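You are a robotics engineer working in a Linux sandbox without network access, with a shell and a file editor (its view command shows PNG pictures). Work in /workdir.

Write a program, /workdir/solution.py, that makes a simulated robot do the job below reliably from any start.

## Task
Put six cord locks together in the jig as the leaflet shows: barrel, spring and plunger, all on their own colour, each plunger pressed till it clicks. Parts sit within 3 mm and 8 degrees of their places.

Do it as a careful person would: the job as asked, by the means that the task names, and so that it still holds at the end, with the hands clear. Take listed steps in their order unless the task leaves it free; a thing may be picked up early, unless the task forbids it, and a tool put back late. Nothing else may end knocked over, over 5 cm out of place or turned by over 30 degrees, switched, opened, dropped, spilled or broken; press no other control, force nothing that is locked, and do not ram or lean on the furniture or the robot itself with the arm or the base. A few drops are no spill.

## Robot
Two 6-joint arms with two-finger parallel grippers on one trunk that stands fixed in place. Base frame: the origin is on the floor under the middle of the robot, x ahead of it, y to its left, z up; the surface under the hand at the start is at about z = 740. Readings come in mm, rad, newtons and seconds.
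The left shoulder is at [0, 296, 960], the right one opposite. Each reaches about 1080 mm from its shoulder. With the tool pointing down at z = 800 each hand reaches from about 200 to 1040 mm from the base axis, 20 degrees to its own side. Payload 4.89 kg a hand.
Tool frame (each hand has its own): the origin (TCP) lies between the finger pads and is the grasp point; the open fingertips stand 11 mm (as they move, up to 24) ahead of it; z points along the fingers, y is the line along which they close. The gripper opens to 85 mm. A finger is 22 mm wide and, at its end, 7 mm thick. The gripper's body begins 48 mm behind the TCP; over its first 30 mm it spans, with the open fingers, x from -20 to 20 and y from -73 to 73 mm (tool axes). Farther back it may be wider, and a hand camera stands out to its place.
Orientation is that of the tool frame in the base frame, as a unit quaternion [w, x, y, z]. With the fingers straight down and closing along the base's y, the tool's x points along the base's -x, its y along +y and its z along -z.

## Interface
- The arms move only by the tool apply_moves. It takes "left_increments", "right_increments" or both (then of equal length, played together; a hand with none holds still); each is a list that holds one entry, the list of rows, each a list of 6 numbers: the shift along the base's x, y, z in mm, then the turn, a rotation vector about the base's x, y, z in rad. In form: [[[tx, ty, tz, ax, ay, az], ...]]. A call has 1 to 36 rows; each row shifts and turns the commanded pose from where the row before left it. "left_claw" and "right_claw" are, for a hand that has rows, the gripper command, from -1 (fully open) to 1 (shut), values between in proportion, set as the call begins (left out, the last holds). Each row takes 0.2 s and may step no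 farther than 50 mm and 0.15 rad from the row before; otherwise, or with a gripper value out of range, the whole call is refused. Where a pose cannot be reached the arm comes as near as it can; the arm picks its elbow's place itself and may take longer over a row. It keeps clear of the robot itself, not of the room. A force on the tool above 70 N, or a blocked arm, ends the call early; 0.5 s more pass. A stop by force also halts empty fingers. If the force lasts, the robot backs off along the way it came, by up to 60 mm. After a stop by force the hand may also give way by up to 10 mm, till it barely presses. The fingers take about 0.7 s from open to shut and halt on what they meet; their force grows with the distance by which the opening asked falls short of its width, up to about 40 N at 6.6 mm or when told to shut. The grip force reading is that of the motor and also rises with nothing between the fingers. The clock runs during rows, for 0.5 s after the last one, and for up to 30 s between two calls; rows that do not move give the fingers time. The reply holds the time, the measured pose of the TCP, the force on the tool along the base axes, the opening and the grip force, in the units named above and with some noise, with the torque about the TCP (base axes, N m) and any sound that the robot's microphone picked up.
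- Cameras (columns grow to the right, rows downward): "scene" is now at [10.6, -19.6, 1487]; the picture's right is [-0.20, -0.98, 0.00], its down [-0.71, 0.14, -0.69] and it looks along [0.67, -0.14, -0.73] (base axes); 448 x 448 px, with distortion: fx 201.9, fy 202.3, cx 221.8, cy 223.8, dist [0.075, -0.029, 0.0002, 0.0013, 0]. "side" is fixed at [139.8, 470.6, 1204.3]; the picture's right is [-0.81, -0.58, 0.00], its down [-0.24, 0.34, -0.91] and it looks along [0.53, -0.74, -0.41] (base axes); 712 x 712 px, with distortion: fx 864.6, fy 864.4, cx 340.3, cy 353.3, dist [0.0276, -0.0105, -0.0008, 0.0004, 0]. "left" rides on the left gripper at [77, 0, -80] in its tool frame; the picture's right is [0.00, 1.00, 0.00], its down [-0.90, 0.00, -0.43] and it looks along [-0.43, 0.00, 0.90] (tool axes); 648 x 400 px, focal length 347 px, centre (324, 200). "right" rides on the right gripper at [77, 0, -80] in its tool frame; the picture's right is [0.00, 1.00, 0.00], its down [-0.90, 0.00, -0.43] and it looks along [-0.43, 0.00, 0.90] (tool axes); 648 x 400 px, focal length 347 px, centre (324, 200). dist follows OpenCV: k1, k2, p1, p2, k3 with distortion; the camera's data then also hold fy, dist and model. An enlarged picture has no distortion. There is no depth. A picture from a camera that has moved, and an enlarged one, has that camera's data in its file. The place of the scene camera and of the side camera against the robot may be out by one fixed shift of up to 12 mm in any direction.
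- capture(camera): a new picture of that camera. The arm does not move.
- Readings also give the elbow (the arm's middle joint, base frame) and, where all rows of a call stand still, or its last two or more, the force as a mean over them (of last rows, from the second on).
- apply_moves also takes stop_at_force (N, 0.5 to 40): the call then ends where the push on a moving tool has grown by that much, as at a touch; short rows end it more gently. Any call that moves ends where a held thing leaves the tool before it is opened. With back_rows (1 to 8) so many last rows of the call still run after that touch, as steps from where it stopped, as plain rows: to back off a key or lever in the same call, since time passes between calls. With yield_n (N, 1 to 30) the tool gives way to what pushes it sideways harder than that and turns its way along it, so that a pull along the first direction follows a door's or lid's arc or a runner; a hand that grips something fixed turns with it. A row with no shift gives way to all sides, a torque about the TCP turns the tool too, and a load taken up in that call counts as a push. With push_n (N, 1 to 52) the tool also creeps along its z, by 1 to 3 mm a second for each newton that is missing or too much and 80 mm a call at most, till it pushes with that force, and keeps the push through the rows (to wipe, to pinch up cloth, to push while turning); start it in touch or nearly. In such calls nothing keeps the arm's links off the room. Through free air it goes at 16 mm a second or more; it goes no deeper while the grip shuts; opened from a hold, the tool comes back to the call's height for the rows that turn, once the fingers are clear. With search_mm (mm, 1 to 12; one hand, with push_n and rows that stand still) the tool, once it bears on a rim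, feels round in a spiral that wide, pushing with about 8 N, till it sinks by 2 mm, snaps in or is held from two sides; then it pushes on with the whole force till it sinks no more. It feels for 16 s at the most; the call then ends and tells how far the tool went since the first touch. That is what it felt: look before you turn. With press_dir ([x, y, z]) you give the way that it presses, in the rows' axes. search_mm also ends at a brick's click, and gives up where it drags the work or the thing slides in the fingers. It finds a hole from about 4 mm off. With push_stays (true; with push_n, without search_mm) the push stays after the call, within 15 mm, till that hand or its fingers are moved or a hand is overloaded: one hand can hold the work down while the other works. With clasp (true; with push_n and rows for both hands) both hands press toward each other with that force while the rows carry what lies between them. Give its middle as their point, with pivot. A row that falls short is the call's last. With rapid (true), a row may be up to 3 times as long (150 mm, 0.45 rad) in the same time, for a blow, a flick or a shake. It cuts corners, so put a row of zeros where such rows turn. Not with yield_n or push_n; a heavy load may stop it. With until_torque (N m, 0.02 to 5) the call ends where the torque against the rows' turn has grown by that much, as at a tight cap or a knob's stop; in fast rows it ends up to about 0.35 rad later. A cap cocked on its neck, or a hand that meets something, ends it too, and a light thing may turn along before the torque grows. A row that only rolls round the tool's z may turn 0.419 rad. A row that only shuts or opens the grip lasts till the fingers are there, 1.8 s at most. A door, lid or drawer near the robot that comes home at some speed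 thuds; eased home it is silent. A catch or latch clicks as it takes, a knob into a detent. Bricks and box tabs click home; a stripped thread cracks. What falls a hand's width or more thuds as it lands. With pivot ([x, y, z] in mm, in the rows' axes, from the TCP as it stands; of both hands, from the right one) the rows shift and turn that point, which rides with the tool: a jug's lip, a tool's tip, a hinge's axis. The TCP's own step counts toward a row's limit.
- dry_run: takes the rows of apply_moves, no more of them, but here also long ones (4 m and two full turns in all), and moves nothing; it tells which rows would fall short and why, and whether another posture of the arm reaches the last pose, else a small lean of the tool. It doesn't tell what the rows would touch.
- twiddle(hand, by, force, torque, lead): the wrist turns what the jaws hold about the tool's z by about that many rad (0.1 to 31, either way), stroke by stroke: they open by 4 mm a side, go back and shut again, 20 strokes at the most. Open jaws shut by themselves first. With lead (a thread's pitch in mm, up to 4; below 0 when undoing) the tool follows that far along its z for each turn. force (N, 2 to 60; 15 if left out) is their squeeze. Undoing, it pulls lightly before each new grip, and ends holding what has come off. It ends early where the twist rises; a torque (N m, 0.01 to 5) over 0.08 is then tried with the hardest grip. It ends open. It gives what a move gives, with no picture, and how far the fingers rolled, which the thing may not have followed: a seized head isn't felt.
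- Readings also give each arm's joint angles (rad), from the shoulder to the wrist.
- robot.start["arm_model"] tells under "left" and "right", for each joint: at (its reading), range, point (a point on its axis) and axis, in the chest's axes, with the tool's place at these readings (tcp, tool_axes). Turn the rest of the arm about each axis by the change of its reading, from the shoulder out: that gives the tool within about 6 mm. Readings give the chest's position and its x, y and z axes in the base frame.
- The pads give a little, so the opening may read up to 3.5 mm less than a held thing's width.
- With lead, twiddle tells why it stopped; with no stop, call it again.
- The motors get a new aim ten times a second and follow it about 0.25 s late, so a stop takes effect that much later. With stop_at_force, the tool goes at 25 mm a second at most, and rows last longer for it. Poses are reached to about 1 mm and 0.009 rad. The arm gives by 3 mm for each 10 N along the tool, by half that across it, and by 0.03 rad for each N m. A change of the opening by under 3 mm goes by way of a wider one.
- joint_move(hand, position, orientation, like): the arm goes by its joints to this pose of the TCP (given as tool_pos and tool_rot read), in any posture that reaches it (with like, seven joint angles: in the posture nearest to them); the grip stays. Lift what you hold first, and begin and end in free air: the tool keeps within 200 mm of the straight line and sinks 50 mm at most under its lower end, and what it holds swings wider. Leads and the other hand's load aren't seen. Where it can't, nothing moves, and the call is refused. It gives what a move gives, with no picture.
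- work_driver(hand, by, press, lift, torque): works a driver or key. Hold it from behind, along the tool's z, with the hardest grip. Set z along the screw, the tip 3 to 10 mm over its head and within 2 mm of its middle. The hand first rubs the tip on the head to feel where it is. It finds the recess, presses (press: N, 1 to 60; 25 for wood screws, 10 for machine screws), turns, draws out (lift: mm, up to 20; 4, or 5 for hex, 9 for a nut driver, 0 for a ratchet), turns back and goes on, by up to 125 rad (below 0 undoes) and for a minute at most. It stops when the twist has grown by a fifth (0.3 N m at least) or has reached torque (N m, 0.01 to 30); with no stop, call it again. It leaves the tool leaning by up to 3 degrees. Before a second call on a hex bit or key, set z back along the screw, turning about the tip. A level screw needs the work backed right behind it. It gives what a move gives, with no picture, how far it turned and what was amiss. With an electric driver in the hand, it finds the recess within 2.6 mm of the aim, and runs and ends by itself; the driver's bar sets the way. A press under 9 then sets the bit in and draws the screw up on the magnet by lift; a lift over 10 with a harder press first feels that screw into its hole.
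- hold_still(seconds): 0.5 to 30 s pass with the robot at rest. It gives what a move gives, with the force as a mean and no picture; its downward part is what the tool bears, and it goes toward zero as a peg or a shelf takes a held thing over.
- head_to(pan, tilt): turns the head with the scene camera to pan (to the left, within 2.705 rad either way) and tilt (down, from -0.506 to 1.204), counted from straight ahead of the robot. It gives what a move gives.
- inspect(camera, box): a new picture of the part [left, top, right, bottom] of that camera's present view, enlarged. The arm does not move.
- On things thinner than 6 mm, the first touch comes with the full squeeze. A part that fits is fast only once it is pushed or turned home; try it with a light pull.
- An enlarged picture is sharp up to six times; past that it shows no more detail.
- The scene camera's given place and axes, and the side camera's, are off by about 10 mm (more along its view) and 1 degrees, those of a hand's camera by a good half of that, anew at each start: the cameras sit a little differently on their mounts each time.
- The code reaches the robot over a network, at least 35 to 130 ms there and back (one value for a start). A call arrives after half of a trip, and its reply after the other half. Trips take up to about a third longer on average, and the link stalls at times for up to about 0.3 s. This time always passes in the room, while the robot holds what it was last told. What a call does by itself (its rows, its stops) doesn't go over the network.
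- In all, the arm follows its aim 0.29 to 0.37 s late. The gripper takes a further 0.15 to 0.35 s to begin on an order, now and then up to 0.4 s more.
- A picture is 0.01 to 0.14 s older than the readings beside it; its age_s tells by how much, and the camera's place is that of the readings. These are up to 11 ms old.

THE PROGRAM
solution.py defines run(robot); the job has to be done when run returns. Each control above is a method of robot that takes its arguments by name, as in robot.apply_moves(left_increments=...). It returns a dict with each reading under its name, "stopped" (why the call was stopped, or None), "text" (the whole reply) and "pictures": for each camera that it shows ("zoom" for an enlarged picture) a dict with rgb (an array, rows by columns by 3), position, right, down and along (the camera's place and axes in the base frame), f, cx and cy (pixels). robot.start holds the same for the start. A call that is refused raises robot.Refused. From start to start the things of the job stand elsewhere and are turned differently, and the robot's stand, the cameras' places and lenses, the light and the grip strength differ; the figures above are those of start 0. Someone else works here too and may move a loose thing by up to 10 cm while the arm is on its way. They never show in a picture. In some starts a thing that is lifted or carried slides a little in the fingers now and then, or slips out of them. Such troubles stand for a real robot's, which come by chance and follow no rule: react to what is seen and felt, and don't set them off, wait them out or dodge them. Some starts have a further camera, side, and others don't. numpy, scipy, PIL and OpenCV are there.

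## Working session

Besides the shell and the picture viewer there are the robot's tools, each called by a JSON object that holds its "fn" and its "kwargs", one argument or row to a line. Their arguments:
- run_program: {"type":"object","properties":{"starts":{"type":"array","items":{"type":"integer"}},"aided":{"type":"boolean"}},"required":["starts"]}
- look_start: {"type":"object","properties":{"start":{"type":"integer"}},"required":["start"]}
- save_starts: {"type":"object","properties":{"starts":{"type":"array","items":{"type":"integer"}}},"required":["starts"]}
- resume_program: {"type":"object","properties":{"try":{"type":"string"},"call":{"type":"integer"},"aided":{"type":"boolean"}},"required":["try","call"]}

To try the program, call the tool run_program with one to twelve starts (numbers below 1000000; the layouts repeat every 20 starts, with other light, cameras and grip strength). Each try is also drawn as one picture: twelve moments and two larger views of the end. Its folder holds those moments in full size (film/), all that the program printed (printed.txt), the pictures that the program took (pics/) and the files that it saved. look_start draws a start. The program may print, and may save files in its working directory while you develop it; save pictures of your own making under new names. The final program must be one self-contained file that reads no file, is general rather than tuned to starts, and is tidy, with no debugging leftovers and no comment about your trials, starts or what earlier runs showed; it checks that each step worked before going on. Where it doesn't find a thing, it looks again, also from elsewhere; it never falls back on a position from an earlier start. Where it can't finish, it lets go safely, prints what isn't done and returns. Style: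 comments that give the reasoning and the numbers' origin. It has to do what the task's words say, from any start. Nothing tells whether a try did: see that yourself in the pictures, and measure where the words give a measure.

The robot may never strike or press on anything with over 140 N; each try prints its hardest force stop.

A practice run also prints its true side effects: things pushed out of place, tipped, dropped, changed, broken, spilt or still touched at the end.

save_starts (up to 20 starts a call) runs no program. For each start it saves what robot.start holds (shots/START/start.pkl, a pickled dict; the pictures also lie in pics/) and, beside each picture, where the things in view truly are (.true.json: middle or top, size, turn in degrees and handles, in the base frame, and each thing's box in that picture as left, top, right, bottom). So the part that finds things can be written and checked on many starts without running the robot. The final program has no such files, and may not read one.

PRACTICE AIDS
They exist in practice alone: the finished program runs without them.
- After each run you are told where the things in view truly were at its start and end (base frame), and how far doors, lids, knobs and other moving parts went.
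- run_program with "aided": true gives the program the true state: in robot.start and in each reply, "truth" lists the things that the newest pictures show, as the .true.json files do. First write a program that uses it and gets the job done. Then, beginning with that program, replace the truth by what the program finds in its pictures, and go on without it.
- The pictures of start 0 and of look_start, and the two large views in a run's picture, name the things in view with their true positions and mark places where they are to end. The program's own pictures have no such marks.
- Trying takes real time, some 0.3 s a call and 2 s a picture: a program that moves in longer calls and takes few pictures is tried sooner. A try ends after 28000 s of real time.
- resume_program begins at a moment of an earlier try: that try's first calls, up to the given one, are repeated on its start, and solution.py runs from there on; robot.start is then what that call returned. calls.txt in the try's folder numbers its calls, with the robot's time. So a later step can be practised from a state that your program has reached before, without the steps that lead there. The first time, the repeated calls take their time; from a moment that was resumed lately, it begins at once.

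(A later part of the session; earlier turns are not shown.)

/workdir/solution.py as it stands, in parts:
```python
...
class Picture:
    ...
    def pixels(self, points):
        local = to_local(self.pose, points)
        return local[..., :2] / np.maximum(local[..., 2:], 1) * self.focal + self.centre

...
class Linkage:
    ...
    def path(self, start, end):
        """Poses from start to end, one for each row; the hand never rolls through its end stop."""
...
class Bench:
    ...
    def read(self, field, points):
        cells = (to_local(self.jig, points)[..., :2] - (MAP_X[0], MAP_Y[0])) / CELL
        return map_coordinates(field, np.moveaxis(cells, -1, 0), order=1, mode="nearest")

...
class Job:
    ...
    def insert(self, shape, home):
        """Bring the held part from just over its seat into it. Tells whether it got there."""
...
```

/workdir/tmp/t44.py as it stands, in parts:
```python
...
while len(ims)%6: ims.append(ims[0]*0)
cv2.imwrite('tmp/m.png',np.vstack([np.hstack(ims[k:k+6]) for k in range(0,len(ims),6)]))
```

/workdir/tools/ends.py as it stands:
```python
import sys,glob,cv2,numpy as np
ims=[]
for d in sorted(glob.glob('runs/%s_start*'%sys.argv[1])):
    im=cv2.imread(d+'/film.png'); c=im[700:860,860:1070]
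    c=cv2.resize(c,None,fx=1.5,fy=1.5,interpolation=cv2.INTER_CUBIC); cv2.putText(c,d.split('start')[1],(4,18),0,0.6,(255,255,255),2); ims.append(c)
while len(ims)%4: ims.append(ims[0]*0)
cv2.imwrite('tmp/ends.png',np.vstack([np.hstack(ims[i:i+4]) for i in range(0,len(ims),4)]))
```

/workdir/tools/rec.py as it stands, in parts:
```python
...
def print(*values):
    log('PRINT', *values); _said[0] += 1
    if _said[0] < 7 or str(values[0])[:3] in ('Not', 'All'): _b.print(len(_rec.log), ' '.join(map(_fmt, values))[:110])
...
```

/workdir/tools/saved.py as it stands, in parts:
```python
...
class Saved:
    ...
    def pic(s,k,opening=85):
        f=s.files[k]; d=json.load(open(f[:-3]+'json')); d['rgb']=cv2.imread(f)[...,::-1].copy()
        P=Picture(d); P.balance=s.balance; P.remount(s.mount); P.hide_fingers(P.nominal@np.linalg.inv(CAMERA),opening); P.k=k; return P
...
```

{"fn": "run_program", "kwargs": {
  "starts": [401,402,404,407,409,411,412,413,415,417,418,419]
}}

```text
start 401: the program ran to its end; ended at 999 s after 601 calls; force stops 0; side effects: none; picture: runs/036_start401/film.png
truly, at the start (base frame, mm): lock barrel middle [887.0, 68.0, 758.0], turned 105.0 degrees; barrel spring middle [706.0, -124.0, 750.0], turned 96.0 degrees; lock barrel middle [566.0, -115.0, 758.0], turned 157.0 degrees; barrel spring middle [847.0, -184.0, 750.0], turned 177.0 degrees; lock barrel middle [555.0, -59.0, 758.0], turned 101.0 degrees; barrel spring middle [818.0, -336.0, 750.0], turned -107.0 degrees; lock barrel middle [653.0, -123.0, 758.0], turned 120.0 degrees; barrel spring middle [528.0, -314.0, 750.0], turned 109.0 degrees; lock barrel middle [756.0, -27.0, 762.0], turned 128.0 degrees; barrel spring middle [842.0, 31.0, 750.0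], turned -40.0 degrees; lock barrel middle [680.0, -242.0, 758.0], turned -136.0 degrees; barrel spring middle [842.0, -291.0, 750.0], turned 93.0 degrees; oval plunger middle [818.0, -230.0, 754.0], turned -30.0 degrees; oval plunger middle [520.0, -395.0, 754.0], turned -26.0 degrees; oval plunger middle [573.0, -333.0, 754.0], turned 78.0 degrees; oval plunger middle [624.0, -328.0, 754.0], turned 96.0 degrees
truly, at the end (base frame, mm): lock barrel middle [771.0, -178.0, 764.0], turned 90.0 degrees; barrel spring middle [771.0, -178.0, 758.0], turned 165.0 degrees; lock barrel middle [771.0, -230.0, 764.0], turned 90.0 degrees; barrel spring middle [719.0, -282.0, 758.0], turned 168.0 degrees; lock barrel middle [771.0, -282.0, 764.0], turned 90.0 degrees; barrel spring middle [719.0, -231.0, 758.0], turned -91.0 degrees; lock barrel middle [719.0, -178.0, 764.0], turned 90.0 degrees; barrel spring middle [771.0, -230.0, 758.0], turned 89.0 degrees; lock barrel middle [719.0, -230.0, 764.0], turned 90.0 degrees; barrel spring middle [720.0, -178.0, 758.0], turned -29.0 degrees; lock barrel middle [719.0, -282.0, 764.0], turned -91.0 degrees; barrel spring middle [771.0, -282.0, 758.0], turned 97.0 degrees; oval plunger middle [719.0, -178.0, 783.0], turned -90.0 degrees; oval plunger middle [771.0, -230.0, 783.0], turned -89.0 degrees; oval plunger middle [719.0, -282.0, 783.0], turned 90.0 degrees; oval plunger middle [771.0, -178.0, 783.0], turned 90.0 degrees
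The blue barrel has slid in the fingers and is taken afresh.
Looking again, as the steel spring has slipped.
All six cord locks are put together.

start 402: the program ran to its end; ended at 1045 s after 673 calls; force stops 0; side effects: none; picture: runs/036_start402/film.png
truly, at the start (base frame, mm): lock barrel middle [799.0, -39.0, 758.0], turned -105.0 degrees; barrel spring middle [754.0, -339.0, 750.0], turned 45.0 degrees; lock barrel middle [492.0, -92.0, 758.0], turned 168.0 degrees; barrel spring middle [787.0, -127.0, 750.0], turned -40.0 degrees; lock barrel middle [573.0, -108.0, 758.0], turned 177.0 degrees; barrel spring middle [471.0, -190.0, 750.0], turned -100.0 degrees; lock barrel middle [834.0, 82.0, 758.0], turned 70.0 degrees; barrel spring middle [495.0, -395.0, 750.0], turned 115.0 degrees; lock barrel middle [780.0, 69.0, 758.0], turned 31.0 degrees; barrel spring middle [577.0, -324.0, 750.0], turned -27.0 degrees; lock barrel middle [723.0, -11.0, 762.0], turned 156.0 degrees; barrel spring middle [616.0, -138.0, 750.0], turned 133.0 degrees; oval plunger middle [804.0, -223.0, 754.0], turned -165.0 degrees; oval plunger middle [699.0, -340.0, 754.0], turned 93.0 degrees; oval plunger middle [642.0, -334.0, 754.0], turned 170.0 degrees; oval plunger middle [499.0, -334.0, 754.0], turned -43.0 degrees
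truly, at the end (base frame, mm): lock barrel middle [669.0, -178.0, 764.0], turned -90.0 degrees; barrel spring middle [721.0, -282.0, 758.0], turned 62.0 degrees; lock barrel middle [669.0, -230.0, 764.0], turned 90.0 degrees; barrel spring middle [669.0, -230.0, 758.0], turned -24.0 degrees; lock barrel middle [669.0, -282.0, 764.0], turned 90.0 degrees; barrel spring middle [668.0, -178.0, 758.0], turned -91.0 degrees; lock barrel middle [721.0, -178.0, 764.0], turned 90.0 degrees; barrel spring middle [721.0, -178.0, 758.0], turned 136.0 degrees; lock barrel middle [721.0, -230.0, 764.0], turned 91.0 degrees; barrel spring middle [721.0, -230.0, 758.0], turned -8.0 degrees; lock barrel middle [721.0, -282.0, 764.0], turned 90.0 degrees; barrel spring middle [668.0, -282.0, 758.0], turned 101.0 degrees; oval plunger middle [669.0, -178.0, 783.0], turned -91.0 degrees; oval plunger middle [669.0, -230.0, 783.0], turned 90.0 degrees; oval plunger middle [669.0, -282.0, 783.0], turned 91.0 degrees; oval plunger middle [721.0, -178.0, 783.0], turned -91.0 degrees
The black barrel has slid in the fingers and is taken afresh.
Looking again, as the blue barrel has slipped.
The blue barrel has slid in the fingers and is taken afresh.
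All six cord locks are put together.

start 404: the program ran to its end; ended at 908 s after 558 calls; force stops 0; side effects: none; picture: runs/036_start404/film.png
truly, at the start (base frame, mm): lock barrel middle [488.0, 163.0, 758.0], turned -56.0 degrees; barrel spring middle [757.0, -171.0, 750.0], turned -102.0 degrees; lock barrel middle [475.0, 16.0, 758.0], turned -112.0 degrees; barrel spring middle [673.0, -95.0, 750.0], turned -163.0 degrees; lock barrel middle [466.0, -61.0, 758.0], turned 10.0 degrees; barrel spring middle [770.0, -390.0, 750.0], turned -37.0 degrees; lock barrel middle [624.0, 163.0, 758.0], turned 111.0 degrees; barrel spring middle [545.0, -280.0, 750.0], turned -39.0 degrees; lock barrel middle [416.0, -88.0, 758.0], turned -90.0 degrees; barrel spring middle [687.0, -284.0, 750.0], turned 124.0 degrees; lock barrel middle [780.0, -217.0, 758.0], turned -178.0 degrees; barrel spring middle [464.0, -360.0, 750.0], turned 135.0 degrees; oval plunger middle [427.0, -349.0, 754.0], turned 142.0 degrees; oval plunger middle [731.0, -269.0, 754.0], turned 48.0 degrees; oval plunger middle [532.0, -383.0, 758.0], turned -101.0 degrees; oval plunger middle [427.0, -244.0, 754.0], turned 103.0 degrees
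truly, at the end (base frame, mm): lock barrel middle [671.0, -128.0, 764.0], turned -90.0 degrees; barrel spring middle [671.0, -232.0, 758.0], turned -109.0 degrees; lock barrel middle [671.0, -180.0, 764.0], turned -91.0 degrees; barrel spring middle [619.0, -180.0, 758.0], turned -167.0 degrees; lock barrel middle [671.0, -232.0, 764.0], turned 90.0 degrees; barrel spring middle [618.0, -128.0, 758.0], turned -62.0 degrees; lock barrel middle [619.0, -128.0, 764.0], turned 90.0 degrees; barrel spring middle [671.0, -180.0, 758.0], turned -46.0 degrees; lock barrel middle [619.0, -180.0, 764.0], turned -93.0 degrees; barrel spring middle [619.0, -232.0, 758.0], turned 145.0 degrees; lock barrel middle [619.0, -232.0, 764.0], turned 92.0 degrees; barrel spring middle [671.0, -128.0, 758.0], turned 138.0 degrees; oval plunger middle [671.0, -128.0, 783.0], turned 92.0 degrees; oval plunger middle [619.0, -180.0, 783.0], turned 89.0 degrees; oval plunger middle [619.0, -232.0, 783.0], turned -88.0 degrees; oval plunger middle [619.0, -128.0, 783.0], turned 90.0 degrees
The steel spring has slid in the fingers and is taken afresh.
All six cord locks are put together.

start 407: the program ran to its end; ended at 796 s after 511 calls; force stops 0; side effects: none; picture: runs/036_start407/film.png
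truly, at the start (base frame, mm): lock barrel middle [706.0, -105.0, 758.0], turned 177.0 degrees; barrel spring middle [556.0, -314.0, 750.0], turned -75.0 degrees; lock barrel middle [435.0, -116.0, 758.0], turned -71.0 degrees; barrel spring middle [404.0, -165.0, 750.0], turned 143.0 degrees; lock barrel middle [504.0, -49.0, 762.0], turned 170.0 degrees; barrel spring middle [406.0, -51.0, 750.0], turned -39.0 degrees; lock barrel middle [415.0, 5.0, 758.0], turned -180.0 degrees; barrel spring middle [681.0, -146.0, 750.0], turned 6.0 degrees; lock barrel middle [650.0, 103.0, 758.0], turned -106.0 degrees; barrel spring middle [545.0, -129.0, 750.0], turned 160.0 degrees; lock barrel middle [494.0, 64.0, 762.0], turned -11.0 degrees; barrel spring middle [513.0, -129.0, 750.0], turned -46.0 degrees; oval plunger middle [699.0, -251.0, 754.0], turned -129.0 degrees; oval plunger middle [704.0, -493.0, 754.0], turned -27.0 degrees; oval plunger middle [419.0, -357.0, 754.0], turned 140.0 degrees; oval plunger middle [665.0, -338.0, 754.0], turned -35.0 degrees
truly, at the end (base frame, mm): lock barrel middle [569.0, -178.0, 764.0], turned 90.0 degrees; barrel spring middle [568.0, -281.0, 758.0], turned -63.0 degrees; lock barrel middle [569.0, -230.0, 764.0], turned -90.0 degrees; barrel spring middle [568.0, -178.0, 758.0], turned 158.0 degrees; lock barrel middle [569.0, -282.0, 764.0], turned 89.0 degrees; barrel spring middle [621.0, -178.0, 758.0], turned -40.0 degrees; lock barrel middle [621.0, -178.0, 764.0], turned -90.0 degrees; barrel spring middle [569.0, -230.0, 758.0], turned -13.0 degrees; lock barrel middle [621.0, -230.0, 764.0], turned -90.0 degrees; barrel spring middle [620.0, -282.0, 758.0], turned 160.0 degrees; lock barrel middle [621.0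, -282.0, 764.0], turned -90.0 degrees; barrel spring middle [621.0, -231.0, 758.0], turned -12.0 degrees; oval plunger middle [569.0, -178.0, 783.0], turned -91.0 degrees; oval plunger middle [621.0, -230.0, 783.0], turned -90.0 degrees; oval plunger middle [621.0, -282.0, 783.0], turned 90.0 degrees; oval plunger middle [621.0, -178.0, 783.0], turned -88.0 degrees
All six cord locks are put together.

start 409: the program ran to its end; ended at 1555 s after 849 calls; force stops 0; side effects: none; picture: runs/036_start409/film.png
truly, at the start (base frame, mm): lock barrel middle [538.0, -236.0, 758.0], turned 154.0 degrees; barrel spring middle [869.0, -60.0, 750.0], turned 65.0 degrees; lock barrel middle [776.0, -56.0, 758.0], turned 171.0 degrees; barrel spring middle [719.0, -231.0, 751.0], turned 46.0 degrees; lock barrel middle [580.0, 0.0, 758.0], turned -60.0 degrees; barrel spring middle [547.0, -62.0, 750.0], turned -37.0 degrees; lock barrel middle [873.0, -209.0, 758.0], turned 20.0 degrees; barrel spring middle [549.0, 48.0, 750.0], turned -71.0 degrees; lock barrel middle [646.0, -73.0, 758.0], turned -98.0 degrees; barrel spring middle [673.0, -172.0, 745.0], turned 103.0 degrees; lock barrel middle [789.0, 162.0, 758.0], turned 34.0 degrees; barrel spring middle [773.0, -231.0, 751.0], turned 25.0 degrees; oval plunger middle [679.0, -244.0, 754.0], turned 86.0 degrees; oval plunger middle [567.0, -399.0, 754.0], turned -29.0 degrees; oval plunger middle [842.0, -161.0, 754.0], turned 79.0 degrees; oval plunger middle [547.0, -443.0, 754.0], turned -82.0 degrees
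truly, at the end (base frame, mm): lock barrel middle [771.0, -128.0, 764.0], turned 90.0 degrees; barrel spring middle [772.0, -232.0, 758.0], turned 44.0 degrees; lock barrel middle [719.0, -180.0, 764.0], turned 90.0 degrees; barrel spring middle [720.0, -232.0, 758.0], turned -46.0 degrees; lock barrel middle [719.0, -232.0, 764.0], turned -90.0 degrees; barrel spring middle [719.0, -179.0, 758.0], turned -64.0 degrees; lock barrel middle [719.0, -128.0, 764.0], turned 90.0 degrees; barrel spring middle [771.0, -180.0, 758.0], turned -59.0 degrees; lock barrel middle [771.0, -180.0, 764.0], turned -90.0 degrees; barrel spring middle [719.0, -128.0, 758.0], turned -1.0 degrees; lock barrel middle [771.0, -232.0, 764.0], turned 90.0 degrees; barrel spring middle [771.0, -127.0, 758.0], turned -90.0 degrees; oval plunger middle [719.0, -128.0, 783.0], turned 90.0 degrees; oval plunger middle [771.0, -180.0, 783.0], turned -91.0 degrees; oval plunger middle [719.0, -232.0, 783.0], turned 91.0 degrees; oval plunger middle [771.0, -128.0, 783.0], turned -90.0 degrees
All six cord locks are put together.

start 411: the program ran to its end; ended at 1145 s after 714 calls; force stops 0; side effects: none; picture: runs/036_start411/film.png
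truly, at the start (base frame, mm): lock barrel middle [225.0, -187.0, 758.0], turned -120.0 degrees; barrel spring middle [407.0, -101.0, 750.0], turned -160.0 degrees; lock barrel middle [226.0, -50.0, 758.0], turned -173.0 degrees; barrel spring middle [531.0, -213.0, 750.0], turned 37.0 degrees; lock barrel middle [458.0, -85.0, 758.0], turned 43.0 degrees; barrel spring middle [475.0, -277.0, 756.0], turned -28.0 degrees; lock barrel middle [579.0, -203.0, 758.0], turned 80.0 degrees; barrel spring middle [270.0, -392.0, 750.0], turned 87.0 degrees; lock barrel middle [568.0, -268.0, 758.0], turned -99.0 degrees; barrel spring middle [416.0, -337.0, 750.0], turned 61.0 degrees; lock barrel middle [366.0, -25.0, 762.0], turned 26.0 degrees; barrel spring middle [311.0, -128.0, 750.0], turned -100.0 degrees; oval plunger middle [552.0, -106.0, 754.0], turned -13.0 degrees; oval plunger middle [592.0, -513.0, 754.0], turned 138.0 degrees; oval plunger middle [569.0, -578.0, 754.0], turned -80.0 degrees; oval plunger middle [336.0, -338.0, 754.0], turned 172.0 degrees
truly, at the end (base frame, mm): lock barrel middle [471.0, -178.0, 764.0], turned -91.0 degrees; barrel spring middle [418.0, -230.0, 758.0], turned -171.0 degrees; lock barrel middle [471.0, -231.0, 764.0], turned -89.0 degrees; barrel spring middle [419.0, -282.0, 758.0], turned 31.0 degrees; lock barrel middle [419.0, -282.0, 764.0], turned 90.0 degrees; barrel spring middle [470.0, -231.0, 758.0], turned -41.0 degrees; lock barrel middle [419.0, -179.0, 764.0], turned 90.0 degrees; barrel spring middle [470.0, -177.0, 758.0], turned 92.0 degrees; lock barrel middle [419.0, -230.0, 764.0], turned -90.0 degrees; barrel spring middle [471.0, -283.0, 758.0], turned 39.0 degrees; lock barrel middle [471.0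, -282.0, 764.0], turned 89.0 degrees; barrel spring middle [419.0, -179.0, 758.0], turned -95.0 degrees; oval plunger middle [419.0, -179.0, 783.0], turned -90.0 degrees; oval plunger middle [471.0, -231.0, 783.0], turned 91.0 degrees; oval plunger middle [471.0, -282.0, 783.0], turned -89.0 degrees; oval plunger middle [471.0, -178.0, 783.0], turned 90.0 degrees
Looking again, as the blue plunger is not in the fingers.
All six cord locks are put together.

start 412: the program ran to its end; ended at 907 s after 532 calls; force stops 0; side effects: none; picture: runs/036_start412/film.png
truly, at the start (base frame, mm): lock barrel middle [836.0, -186.0, 758.0], turned -34.0 degrees; barrel spring middle [664.0, -297.0, 750.0], turned 159.0 degrees; lock barrel middle [716.0, -77.0, 762.0], turned -33.0 degrees; barrel spring middle [583.0, -191.0, 750.0], turned 134.0 degrees; lock barrel middle [645.0, -87.0, 762.0], turned -79.0 degrees; barrel spring middle [663.0, -174.0, 750.0], turned -114.0 degrees; lock barrel middle [535.0, -126.0, 758.0], turned 49.0 degrees; barrel spring middle [574.0, -140.0, 750.0], turned 165.0 degrees; lock barrel middle [623.0, 81.0, 758.0], turned -98.0 degrees; barrel spring middle [623.0, -389.0, 750.0], turned -151.0 degrees; lock barrel middle [541.0, -354.0, 758.0], turned 30.0 degrees; barrel spring middle [518.0, -393.0, 750.0], turned 172.0 degrees; oval plunger middle [588.0, -387.0, 754.0], turned -91.0 degrees; oval plunger middle [524.0, -446.0, 754.0], turned -10.0 degrees; oval plunger middle [528.0, -245.0, 754.0], turned -10.0 degrees; oval plunger middle [541.0, -294.0, 754.0], turned -149.0 degrees
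truly, at the end (base frame, mm): lock barrel middle [719.0, -228.0, 764.0], turned -90.0 degrees; barrel spring middle [719.0, -332.0, 758.0], turned 162.0 degrees; lock barrel middle [719.0, -280.0, 764.0], turned -89.0 degrees; barrel spring middle [772.0, -280.0, 758.0], turned 118.0 degrees; lock barrel middle [771.0, -332.0, 764.0], turned -90.0 degrees; barrel spring middle [771.0, -332.0, 758.0], turned -139.0 degrees; lock barrel middle [771.0, -228.0, 764.0], turned 89.0 degrees; barrel spring middle [718.0, -228.0, 758.0], turned 144.0 degrees; lock barrel middle [771.0, -280.0, 764.0], turned -89.0 degrees; barrel spring middle [719.0, -281.0, 758.0], turned -170.0 degrees; lock barrel middle [719.0, -332.0, 764.0], turned 89.0 degrees; barrel spring middle [771.0, -227.0, 758.0], turned -177.0 degrees; oval plunger middle [719.0, -228.0, 783.0], turned -90.0 degrees; oval plunger middle [771.0, -280.0, 783.0], turned -90.0 degrees; oval plunger middle [771.0, -332.0, 783.0], turned -90.0 degrees; oval plunger middle [771.0, -228.0, 783.0], turned -91.0 degrees
All six cord locks are put together.

start 413: the program ran to its end; ended at 995 s after 586 calls; force stops 0; side effects: none; picture: runs/036_start413/film.png
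truly, at the start (base frame, mm): lock barrel middle [518.0, 133.0, 758.0], turned 111.0 degrees; barrel spring middle [474.0, 118.0, 750.0], turned -180.0 degrees; lock barrel middle [806.0, -203.0, 758.0], turned 77.0 degrees; barrel spring middle [611.0, -71.0, 750.0], turned 4.0 degrees; lock barrel middle [503.0, 61.0, 758.0], turned -150.0 degrees; barrel spring middle [496.0, -228.0, 750.0], turned 99.0 degrees; lock barrel middle [473.0, 9.0, 758.0], turned 14.0 degrees; barrel spring middle [783.0, -157.0, 750.0], turned 110.0 degrees; lock barrel middle [737.0, -70.0, 758.0], turned -60.0 degrees; barrel spring middle [485.0, -207.0, 745.0], turned 156.0 degrees; lock barrel middle [808.0, -34.0, 758.0], turned 71.0 degrees; barrel spring middle [582.0, -259.0, 750.0], turned 16.0 degrees; oval plunger middle [546.0, -315.0, 754.0], turned -31.0 degrees; oval plunger middle [698.0, -484.0, 758.0], turned 2.0 degrees; oval plunger middle [753.0, -472.0, 758.0], turned 148.0 degrees; oval plunger middle [774.0, -308.0, 754.0], turned -163.0 degrees
truly, at the end (base frame, mm): lock barrel middle [721.0, -128.0, 764.0], turned 90.0 degrees; barrel spring middle [670.0, -128.0, 758.0], turned -170.0 degrees; lock barrel middle [669.0, -180.0, 764.0], turned 90.0 degrees; barrel spring middle [722.0, -232.0, 758.0], turned -11.0 degrees; lock barrel middle [721.0, -232.0, 764.0], turned -90.0 degrees; barrel spring middle [721.0, -180.0, 758.0], turned 114.0 degrees; lock barrel middle [669.0, -128.0, 764.0], turned 90.0 degrees; barrel spring middle [669.0, -232.0, 758.0], turned 87.0 degrees; lock barrel middle [721.0, -180.0, 764.0], turned -89.0 degrees; barrel spring middle [720.0, -128.0, 758.0], turned 110.0 degrees; lock barrel middle [669.0, -232.0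, 764.0], turned 91.0 degrees; barrel spring middle [670.0, -180.0, 758.0], turned 55.0 degrees; oval plunger middle [721.0, -128.0, 783.0], turned -90.0 degrees; oval plunger middle [669.0, -180.0, 783.0], turned 89.0 degrees; oval plunger middle [721.0, -232.0, 783.0], turned 90.0 degrees; oval plunger middle [669.0, -128.0, 783.0], turned -91.0 degrees
All six cord locks are put together.

start 415: the program ran to its end; ended at 1121 s after 639 calls; force stops 0; side effects: none; picture: runs/036_start415/film.png
truly, at the start (base frame, mm): lock barrel middle [676.0, 81.0, 762.0], turned -15.0 degrees; barrel spring middle [573.0, -445.0, 750.0], turned 54.0 degrees; lock barrel middle [558.0, -28.0, 758.0], turned 130.0 degrees; barrel spring middle [752.0, -263.0, 754.0], turned 25.0 degrees; lock barrel middle [857.0, -202.0, 758.0], turned 48.0 degrees; barrel spring middle [555.0, -85.0, 750.0], turned -37.0 degrees; lock barrel middle [541.0, 86.0, 758.0], turned -156.0 degrees; barrel spring middle [630.0, -292.0, 750.0], turned 141.0 degrees; lock barrel middle [860.0, 34.0, 758.0], turned -110.0 degrees; barrel spring middle [517.0, -355.0, 750.0], turned 12.0 degrees; lock barrel middle [635.0, -69.0, 758.0], turned -53.0 degrees; barrel spring middle [574.0, -275.0, 750.0], turned 173.0 degrees; oval plunger middle [609.0, -527.0, 754.0], turned 130.0 degrees; oval plunger middle [899.0, -465.0, 754.0], turned 129.0 degrees; oval plunger middle [535.0, -242.0, 754.0], turned -42.0 degrees; oval plunger middle [624.0, -351.0, 758.0], turned -57.0 degrees
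truly, at the end (base frame, mm): lock barrel middle [719.0, -128.0, 764.0], turned -87.0 degrees; barrel spring middle [771.0, -128.0, 758.0], turned 54.0 degrees; lock barrel middle [719.0, -180.0, 764.0], turned 90.0 degrees; barrel spring middle [719.0, -232.0, 758.0], turned 27.0 degrees; lock barrel middle [719.0, -232.0, 764.0], turned 89.0 degrees; barrel spring middle [772.0, -180.0, 758.0], turned -63.0 degrees; lock barrel middle [771.0, -128.0, 764.0], turned -90.0 degrees; barrel spring middle [771.0, -231.0, 758.0], turned 162.0 degrees; lock barrel middle [771.0, -180.0, 764.0], turned -90.0 degrees; barrel spring middle [720.0, -127.0, 758.0], turned 6.0 degrees; lock barrel middle [771.0, -232.0, 764.0], turned -91.0 degrees; barrel spring middle [720.0, -180.0, 758.0], turned 169.0 degrees; oval plunger middle [771.0, -128.0, 783.0], turned 91.0 degrees; oval plunger middle [771.0, -180.0, 783.0], turned 90.0 degrees; oval plunger middle [719.0, -232.0, 783.0], turned -90.0 degrees; oval plunger middle [719.0, -128.0, 783.0], turned -90.0 degrees
Looking again, as the steel spring is no longer where it was.
All six cord locks are put together.

start 417: the program ran to its end; ended at 822 s after 499 calls; force stops 0; side effects: none; picture: runs/036_start417/film.png
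truly, at the start (base frame, mm): lock barrel middle [747.0, -46.0, 762.0], turned -50.0 degrees; barrel spring middle [504.0, -440.0, 750.0], turned 45.0 degrees; lock barrel middle [465.0, -279.0, 758.0], turned -140.0 degrees; barrel spring middle [811.0, -311.0, 750.0], turned -37.0 degrees; lock barrel middle [619.0, -164.0, 758.0], turned 128.0 degrees; barrel spring middle [476.0, -341.0, 750.0], turned 155.0 degrees; lock barrel middle [750.0, 1.0, 762.0], turned -5.0 degrees; barrel spring middle [566.0, -383.0, 750.0], turned -43.0 degrees; lock barrel middle [716.0, 69.0, 758.0], turned -89.0 degrees; barrel spring middle [476.0, -221.0, 750.0], turned 98.0 degrees; lock barrel middle [600.0, -100.0, 762.0], turned -51.0 degrees; barrel spring middle [771.0, -295.0, 750.0], turned 16.0 degrees; oval plunger middle [518.0, -384.0, 754.0], turned -50.0 degrees; oval plunger middle [673.0, -412.0, 754.0], turned 139.0 degrees; oval plunger middle [787.0, -395.0, 754.0], turned -17.0 degrees; oval plunger middle [660.0, -461.0, 758.0], turned 169.0 degrees
truly, at the end (base frame, mm): lock barrel middle [669.0, -228.0, 764.0], turned -89.0 degrees; barrel spring middle [721.0, -228.0, 758.0], turned 46.0 degrees; lock barrel middle [669.0, -280.0, 764.0], turned -90.0 degrees; barrel spring middle [721.0, -332.0, 758.0], turned -50.0 degrees; lock barrel middle [668.0, -332.0, 764.0], turned 90.0 degrees; lock barrel middle [721.0, -228.0, 764.0], turned -89.0 degrees; barrel spring middle [669.0, -280.0, 758.0], turned -54.0 degrees; lock barrel middle [721.0, -280.0, 764.0], turned -91.0 degrees; barrel spring middle [721.0, -281.0, 758.0], turned 125.0 degrees; lock barrel middle [721.0, -332.0, 764.0], turned -90.0 degrees; barrel spring middle [668.0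, -332.0, 758.0], turned 5.0 degrees; oval plunger middle [721.0, -228.0, 783.0], turned -90.0 degrees; oval plunger middle [669.0, -280.0, 783.0], turned 92.0 degrees; oval plunger middle [721.0, -332.0, 783.0], turned -90.0 degrees; oval plunger middle [669.0, -228.0, 783.0], turned 90.0 degrees; oval plunger middle [721.0, -280.0, 783.0], turned -89.0 degrees
All six cord locks are put together.

start 418: the program ran to its end; ended at 1406 s after 899 calls; force stops 0; side effects: none; picture: runs/036_start418/film.png
truly, at the start (base frame, mm): lock barrel middle [483.0, -101.0, 758.0], turned -153.0 degrees; barrel spring middle [685.0, -143.0, 750.0], turned -164.0 degrees; lock barrel middle [579.0, -170.0, 758.0], turned 138.0 degrees; barrel spring middle [567.0, -120.0, 750.0], turned -72.0 degrees; lock barrel middle [579.0, -243.0, 758.0], turned 94.0 degrees; barrel spring middle [523.0, -396.0, 750.0], turned 154.0 degrees; lock barrel middle [796.0, -157.0, 758.0], turned -178.0 degrees; barrel spring middle [429.0, -269.0, 750.0], turned 65.0 degrees; lock barrel middle [592.0, -383.0, 758.0], turned -20.0 degrees; barrel spring middle [412.0, -364.0, 750.0], turned 96.0 degrees; lock barrel middle [667.0, 49.0, 762.0], turned 156.0 degrees; barrel spring middle [452.0, -374.0, 750.0], turned -112.0 degrees; oval plunger middle [441.0, -425.0, 754.0], turned 145.0 degrees; oval plunger middle [784.0, -448.0, 754.0], turned -100.0 degrees; oval plunger middle [774.0, -216.0, 754.0], turned -34.0 degrees; oval plunger middle [747.0, -374.0, 754.0], turned 89.0 degrees
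truly, at the end (base frame, mm): lock barrel middle [671.0, -229.0, 764.0], turned -90.0 degrees; barrel spring middle [671.0, -228.0, 758.0], turned -75.0 degrees; lock barrel middle [670.0, -280.0, 764.0], turned -90.0 degrees; barrel spring middle [671.0, -332.0, 758.0], turned -81.0 degrees; lock barrel middle [619.0, -332.0, 764.0], turned 90.0 degrees; barrel spring middle [619.0, -333.0, 758.0], turned 148.0 degrees; lock barrel middle [619.0, -228.0, 764.0], turned -91.0 degrees; barrel spring middle [671.0, -281.0, 758.0], turned 26.0 degrees; lock barrel middle [619.0, -280.0, 764.0], turned -91.0 degrees; barrel spring middle [618.0, -227.0, 758.0], turned 115.0 degrees; lock barrel middle [671.0, -332.0, 764.0], turned 89.0 degrees; barrel spring middle [619.0, -280.0, 758.0], turned -92.0 degrees; oval plunger middle [671.0, -229.0, 783.0], turned 90.0 degrees; oval plunger middle [619.0, -280.0, 783.0], turned -90.0 degrees; oval plunger middle [619.0, -332.0, 783.0], turned -91.0 degrees; oval plunger middle [619.0, -228.0, 783.0], turned 89.0 degrees
Looking again, as the blue barrel has slipped.
The red barrel has slid in the fingers and is taken afresh.
Looking again, as the red barrel has slipped.
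Looking again, as the blue barrel has slipped.
Looking again, as the steel spring is no longer where it was.
All six cord locks are put together.

start 419: the program ran to its end; ended at 984 s after 596 calls; force stops 0; side effects: none; picture: runs/036_start419/film.png
truly, at the start (base frame, mm): lock barrel middle [864.0, -21.0, 758.0], turned -118.0 degrees; barrel spring middle [646.0, -171.0, 750.0], turned -84.0 degrees; lock barrel middle [581.0, -168.0, 758.0], turned 120.0 degrees; barrel spring middle [852.0, -392.0, 750.0], turned -128.0 degrees; lock barrel middle [833.0, -268.0, 758.0], turned 132.0 degrees; barrel spring middle [875.0, -297.0, 750.0], turned -113.0 degrees; lock barrel middle [674.0, -325.0, 758.0], turned -112.0 degrees; barrel spring middle [582.0, -5.0, 750.0], turned 29.0 degrees; lock barrel middle [635.0, 107.0, 758.0], turned 83.0 degrees; barrel spring middle [545.0, -251.0, 750.0], turned 53.0 degrees; lock barrel middle [821.0, -210.0, 758.0], turned 0.0 degrees; barrel spring middle [734.0, -619.0, 750.0], turned 89.0 degrees; oval plunger middle [549.0, -529.0, 754.0], turned -109.0 degrees; oval plunger middle [773.0, -462.0, 758.0], turned -177.0 degrees; oval plunger middle [901.0, -587.0, 754.0], turned 73.0 degrees; oval plunger middle [522.0, -412.0, 754.0], turned 47.0 degrees
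truly, at the end (base frame, mm): lock barrel middle [771.0, -228.0, 764.0], turned -90.0 degrees; barrel spring middle [771.0, -331.0, 758.0], turned -85.0 degrees; lock barrel middle [719.0, -280.0, 764.0], turned 90.0 degrees; barrel spring middle [719.0, -280.0, 758.0], turned -145.0 degrees; lock barrel middle [719.0, -333.0, 764.0], turned 92.0 degrees; barrel spring middle [719.0, -333.0, 758.0], turned -139.0 degrees; lock barrel middle [719.0, -228.0, 764.0], turned -90.0 degrees; barrel spring middle [719.0, -227.0, 758.0], turned 57.0 degrees; lock barrel middle [771.0, -280.0, 764.0], turned 90.0 degrees; barrel spring middle [770.0, -280.0, 758.0], turned 62.0 degrees; lock barrel middle [771.0, -332.0, 764.0], turned 90.0 degrees; barrel spring middle [771.0, -228.0, 758.0], turned 77.0 degrees; oval plunger middle [771.0, -228.0, 783.0], turned -90.0 degrees; oval plunger middle [719.0, -280.0, 783.0], turned -91.0 degrees; oval plunger middle [771.0, -332.0, 783.0], turned 90.0 degrees; oval plunger middle [719.0, -228.0, 783.0], turned 90.0 degrees
All six cord locks are put together.
```

```bash
cd /workdir; cmp solution.py tmp/solution_v8.py && cmp solution.py runs/036_start417/solution.py && echo "solution.py = tested v8"; python3 tools/ends.py 036; cat > tmp/t48.py <<'P'
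import sys; sys.path.insert(0,'tools')
from saved import *
S=Saved('runs/036_start417',(695,-280)); T=np.array([669,-228,782.]); ims=[]
for k in S.keys:
    if k>100 and 'zoom' in S.files[k]:
        P=S.pic(k); c=P.pixels(T)
        if np.linalg.norm((P.eye-T)[:2])<15 and abs(c[0]-324)<80 and abs(c[1]-200)<80:
            im=P.rgb[50:350,174:474,::-1].copy(); cv2.putText(im,str(k),(3,16),0,.6,(255,255,255),2); ims.append(im)
print(len(ims)); cv2.imwrite('tmp/m.png',np.hstack(ims))
P
python3 tmp/t48.py; grep -c -i -E "start [0-9]|trial|debug|open\(|pickle" solution.py; grep -n -i -E "start [0-9]|trial|debug|open\(|pickle" solution.py
```

```text
solution.py = tested v8
cal [-1.17 -5.28 -0.2   0.   -0.01 -0.  ] [ 694.66 -280.38  739.95] 0.2070771337456432
4
0
```

View /workdir/tmp/ends.png

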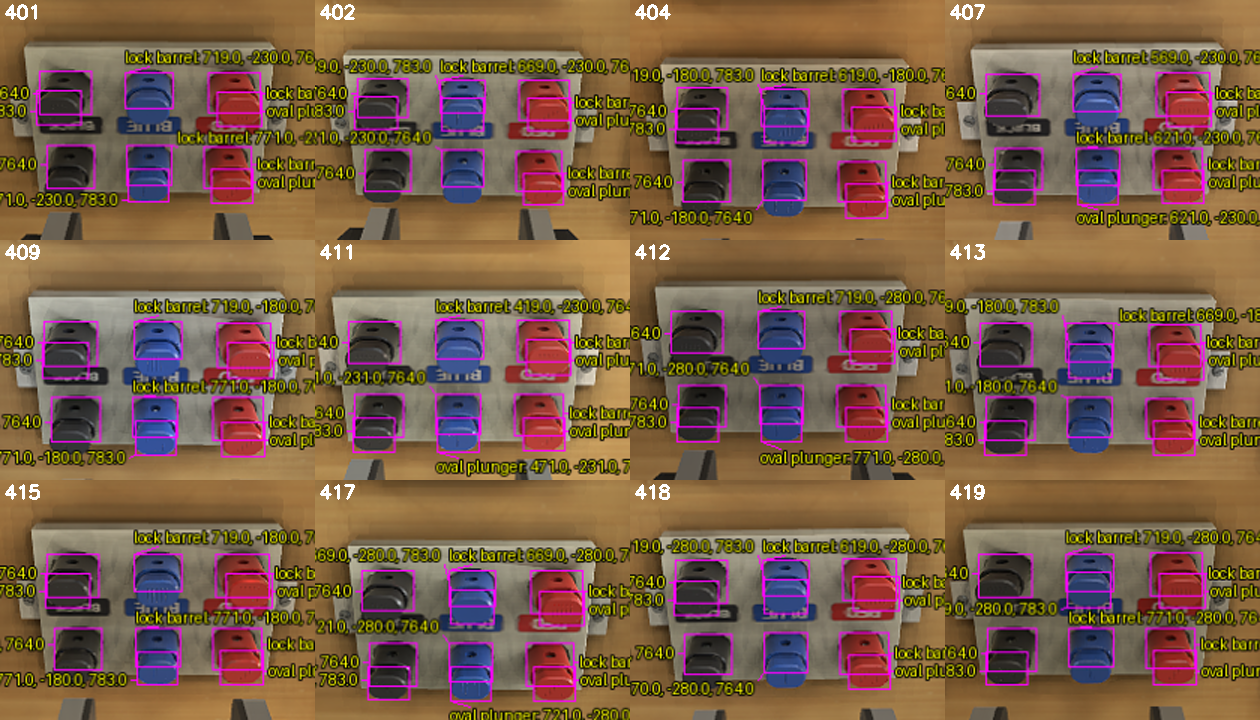

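View /workdir/tmp/m.png

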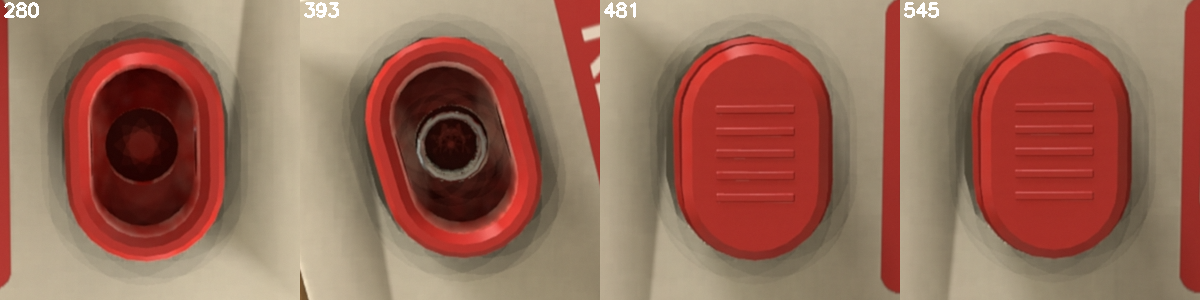

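```bash
cd /workdir && cmp solution.py tmp/solution_v8.py && echo "same as v8" && python3 -c "import ast;ast.parse(open('solution.py').read());print('parses')" && wc -l solution.py && ls runs | tail -3 && ls runs/036 && find runs/036 -name 'solution.py' | head -3 | while read f; do cmp "$f" solution.py && echo "same as $f"; done; grep -nE "open\(|imread|np\.load|pickle|truth" solution.py || echo "no file reads, no truth"
```

```text
same as v8
parses
1765 solution.py
036_start417
036_start418
036_start419
no file reads, no truthls: cannot access 'runs/036': No such file or directory
```

```bash
cd /workdir && ls -d runs/036* && ls runs/036_start419 && find runs -maxdepth 2 -path '*036*' -name '*.py' | while read f; do cmp "$f" solution.py && echo "same as $f"; done; for d in runs/036_start*; do echo "== $d"; tail -n 3 $d/printed.txt; done
```

```text
runs/036_start401
runs/036_start402
runs/036_start404
runs/036_start407
runs/036_start409
runs/036_start411
runs/036_start412
runs/036_start413
runs/036_start415
runs/036_start417
runs/036_start418
runs/036_start419
calls.txt
film
film.png
pics
printed.txt
solution.py
same as runs/036_start413/solution.py
same as runs/036_start407/solution.py
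same as runs/036_start411/solution.py
same as runs/036_start404/solution.py
same as runs/036_start419/solution.py
same as runs/036_start417/solution.py
same as runs/036_start401/solution.py
same as runs/036_start402/solution.py
same as runs/036_start412/solution.py
same as runs/036_start415/solution.py
same as runs/036_start418/solution.py
same as runs/036_start409/solution.py
== runs/036_start401
The blue barrel has slid in the fingers and is taken afresh.
Looking again, as the steel spring has slipped.
All six cord locks are put together.
== runs/036_start402
Looking again, as the blue barrel has slipped.
The blue barrel has slid in the fingers and is taken afresh.
All six cord locks are put together.
== runs/036_start404
The steel spring has slid in the fingers and is taken afresh.
All six cord locks are put together.
== runs/036_start407
All six cord locks are put together.
== runs/036_start409
All six cord locks are put together.
== runs/036_start411
Looking again, as the blue plunger is not in the fingers.
All six cord locks are put together.
== runs/036_start412
All six cord locks are put together.
== runs/036_start413
All six cord locks are put together.
== runs/036_start415
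Looking again, as the steel spring is no longer where it was.
All six cord locks are put together.
== runs/036_start417
All six cord locks are put together.
== runs/036_start418
Looking again, as the blue barrel has slipped.
Looking again, as the steel spring is no longer where it was.
All six cord locks are put together.
== runs/036_start419
All six cord locks are put together.
```

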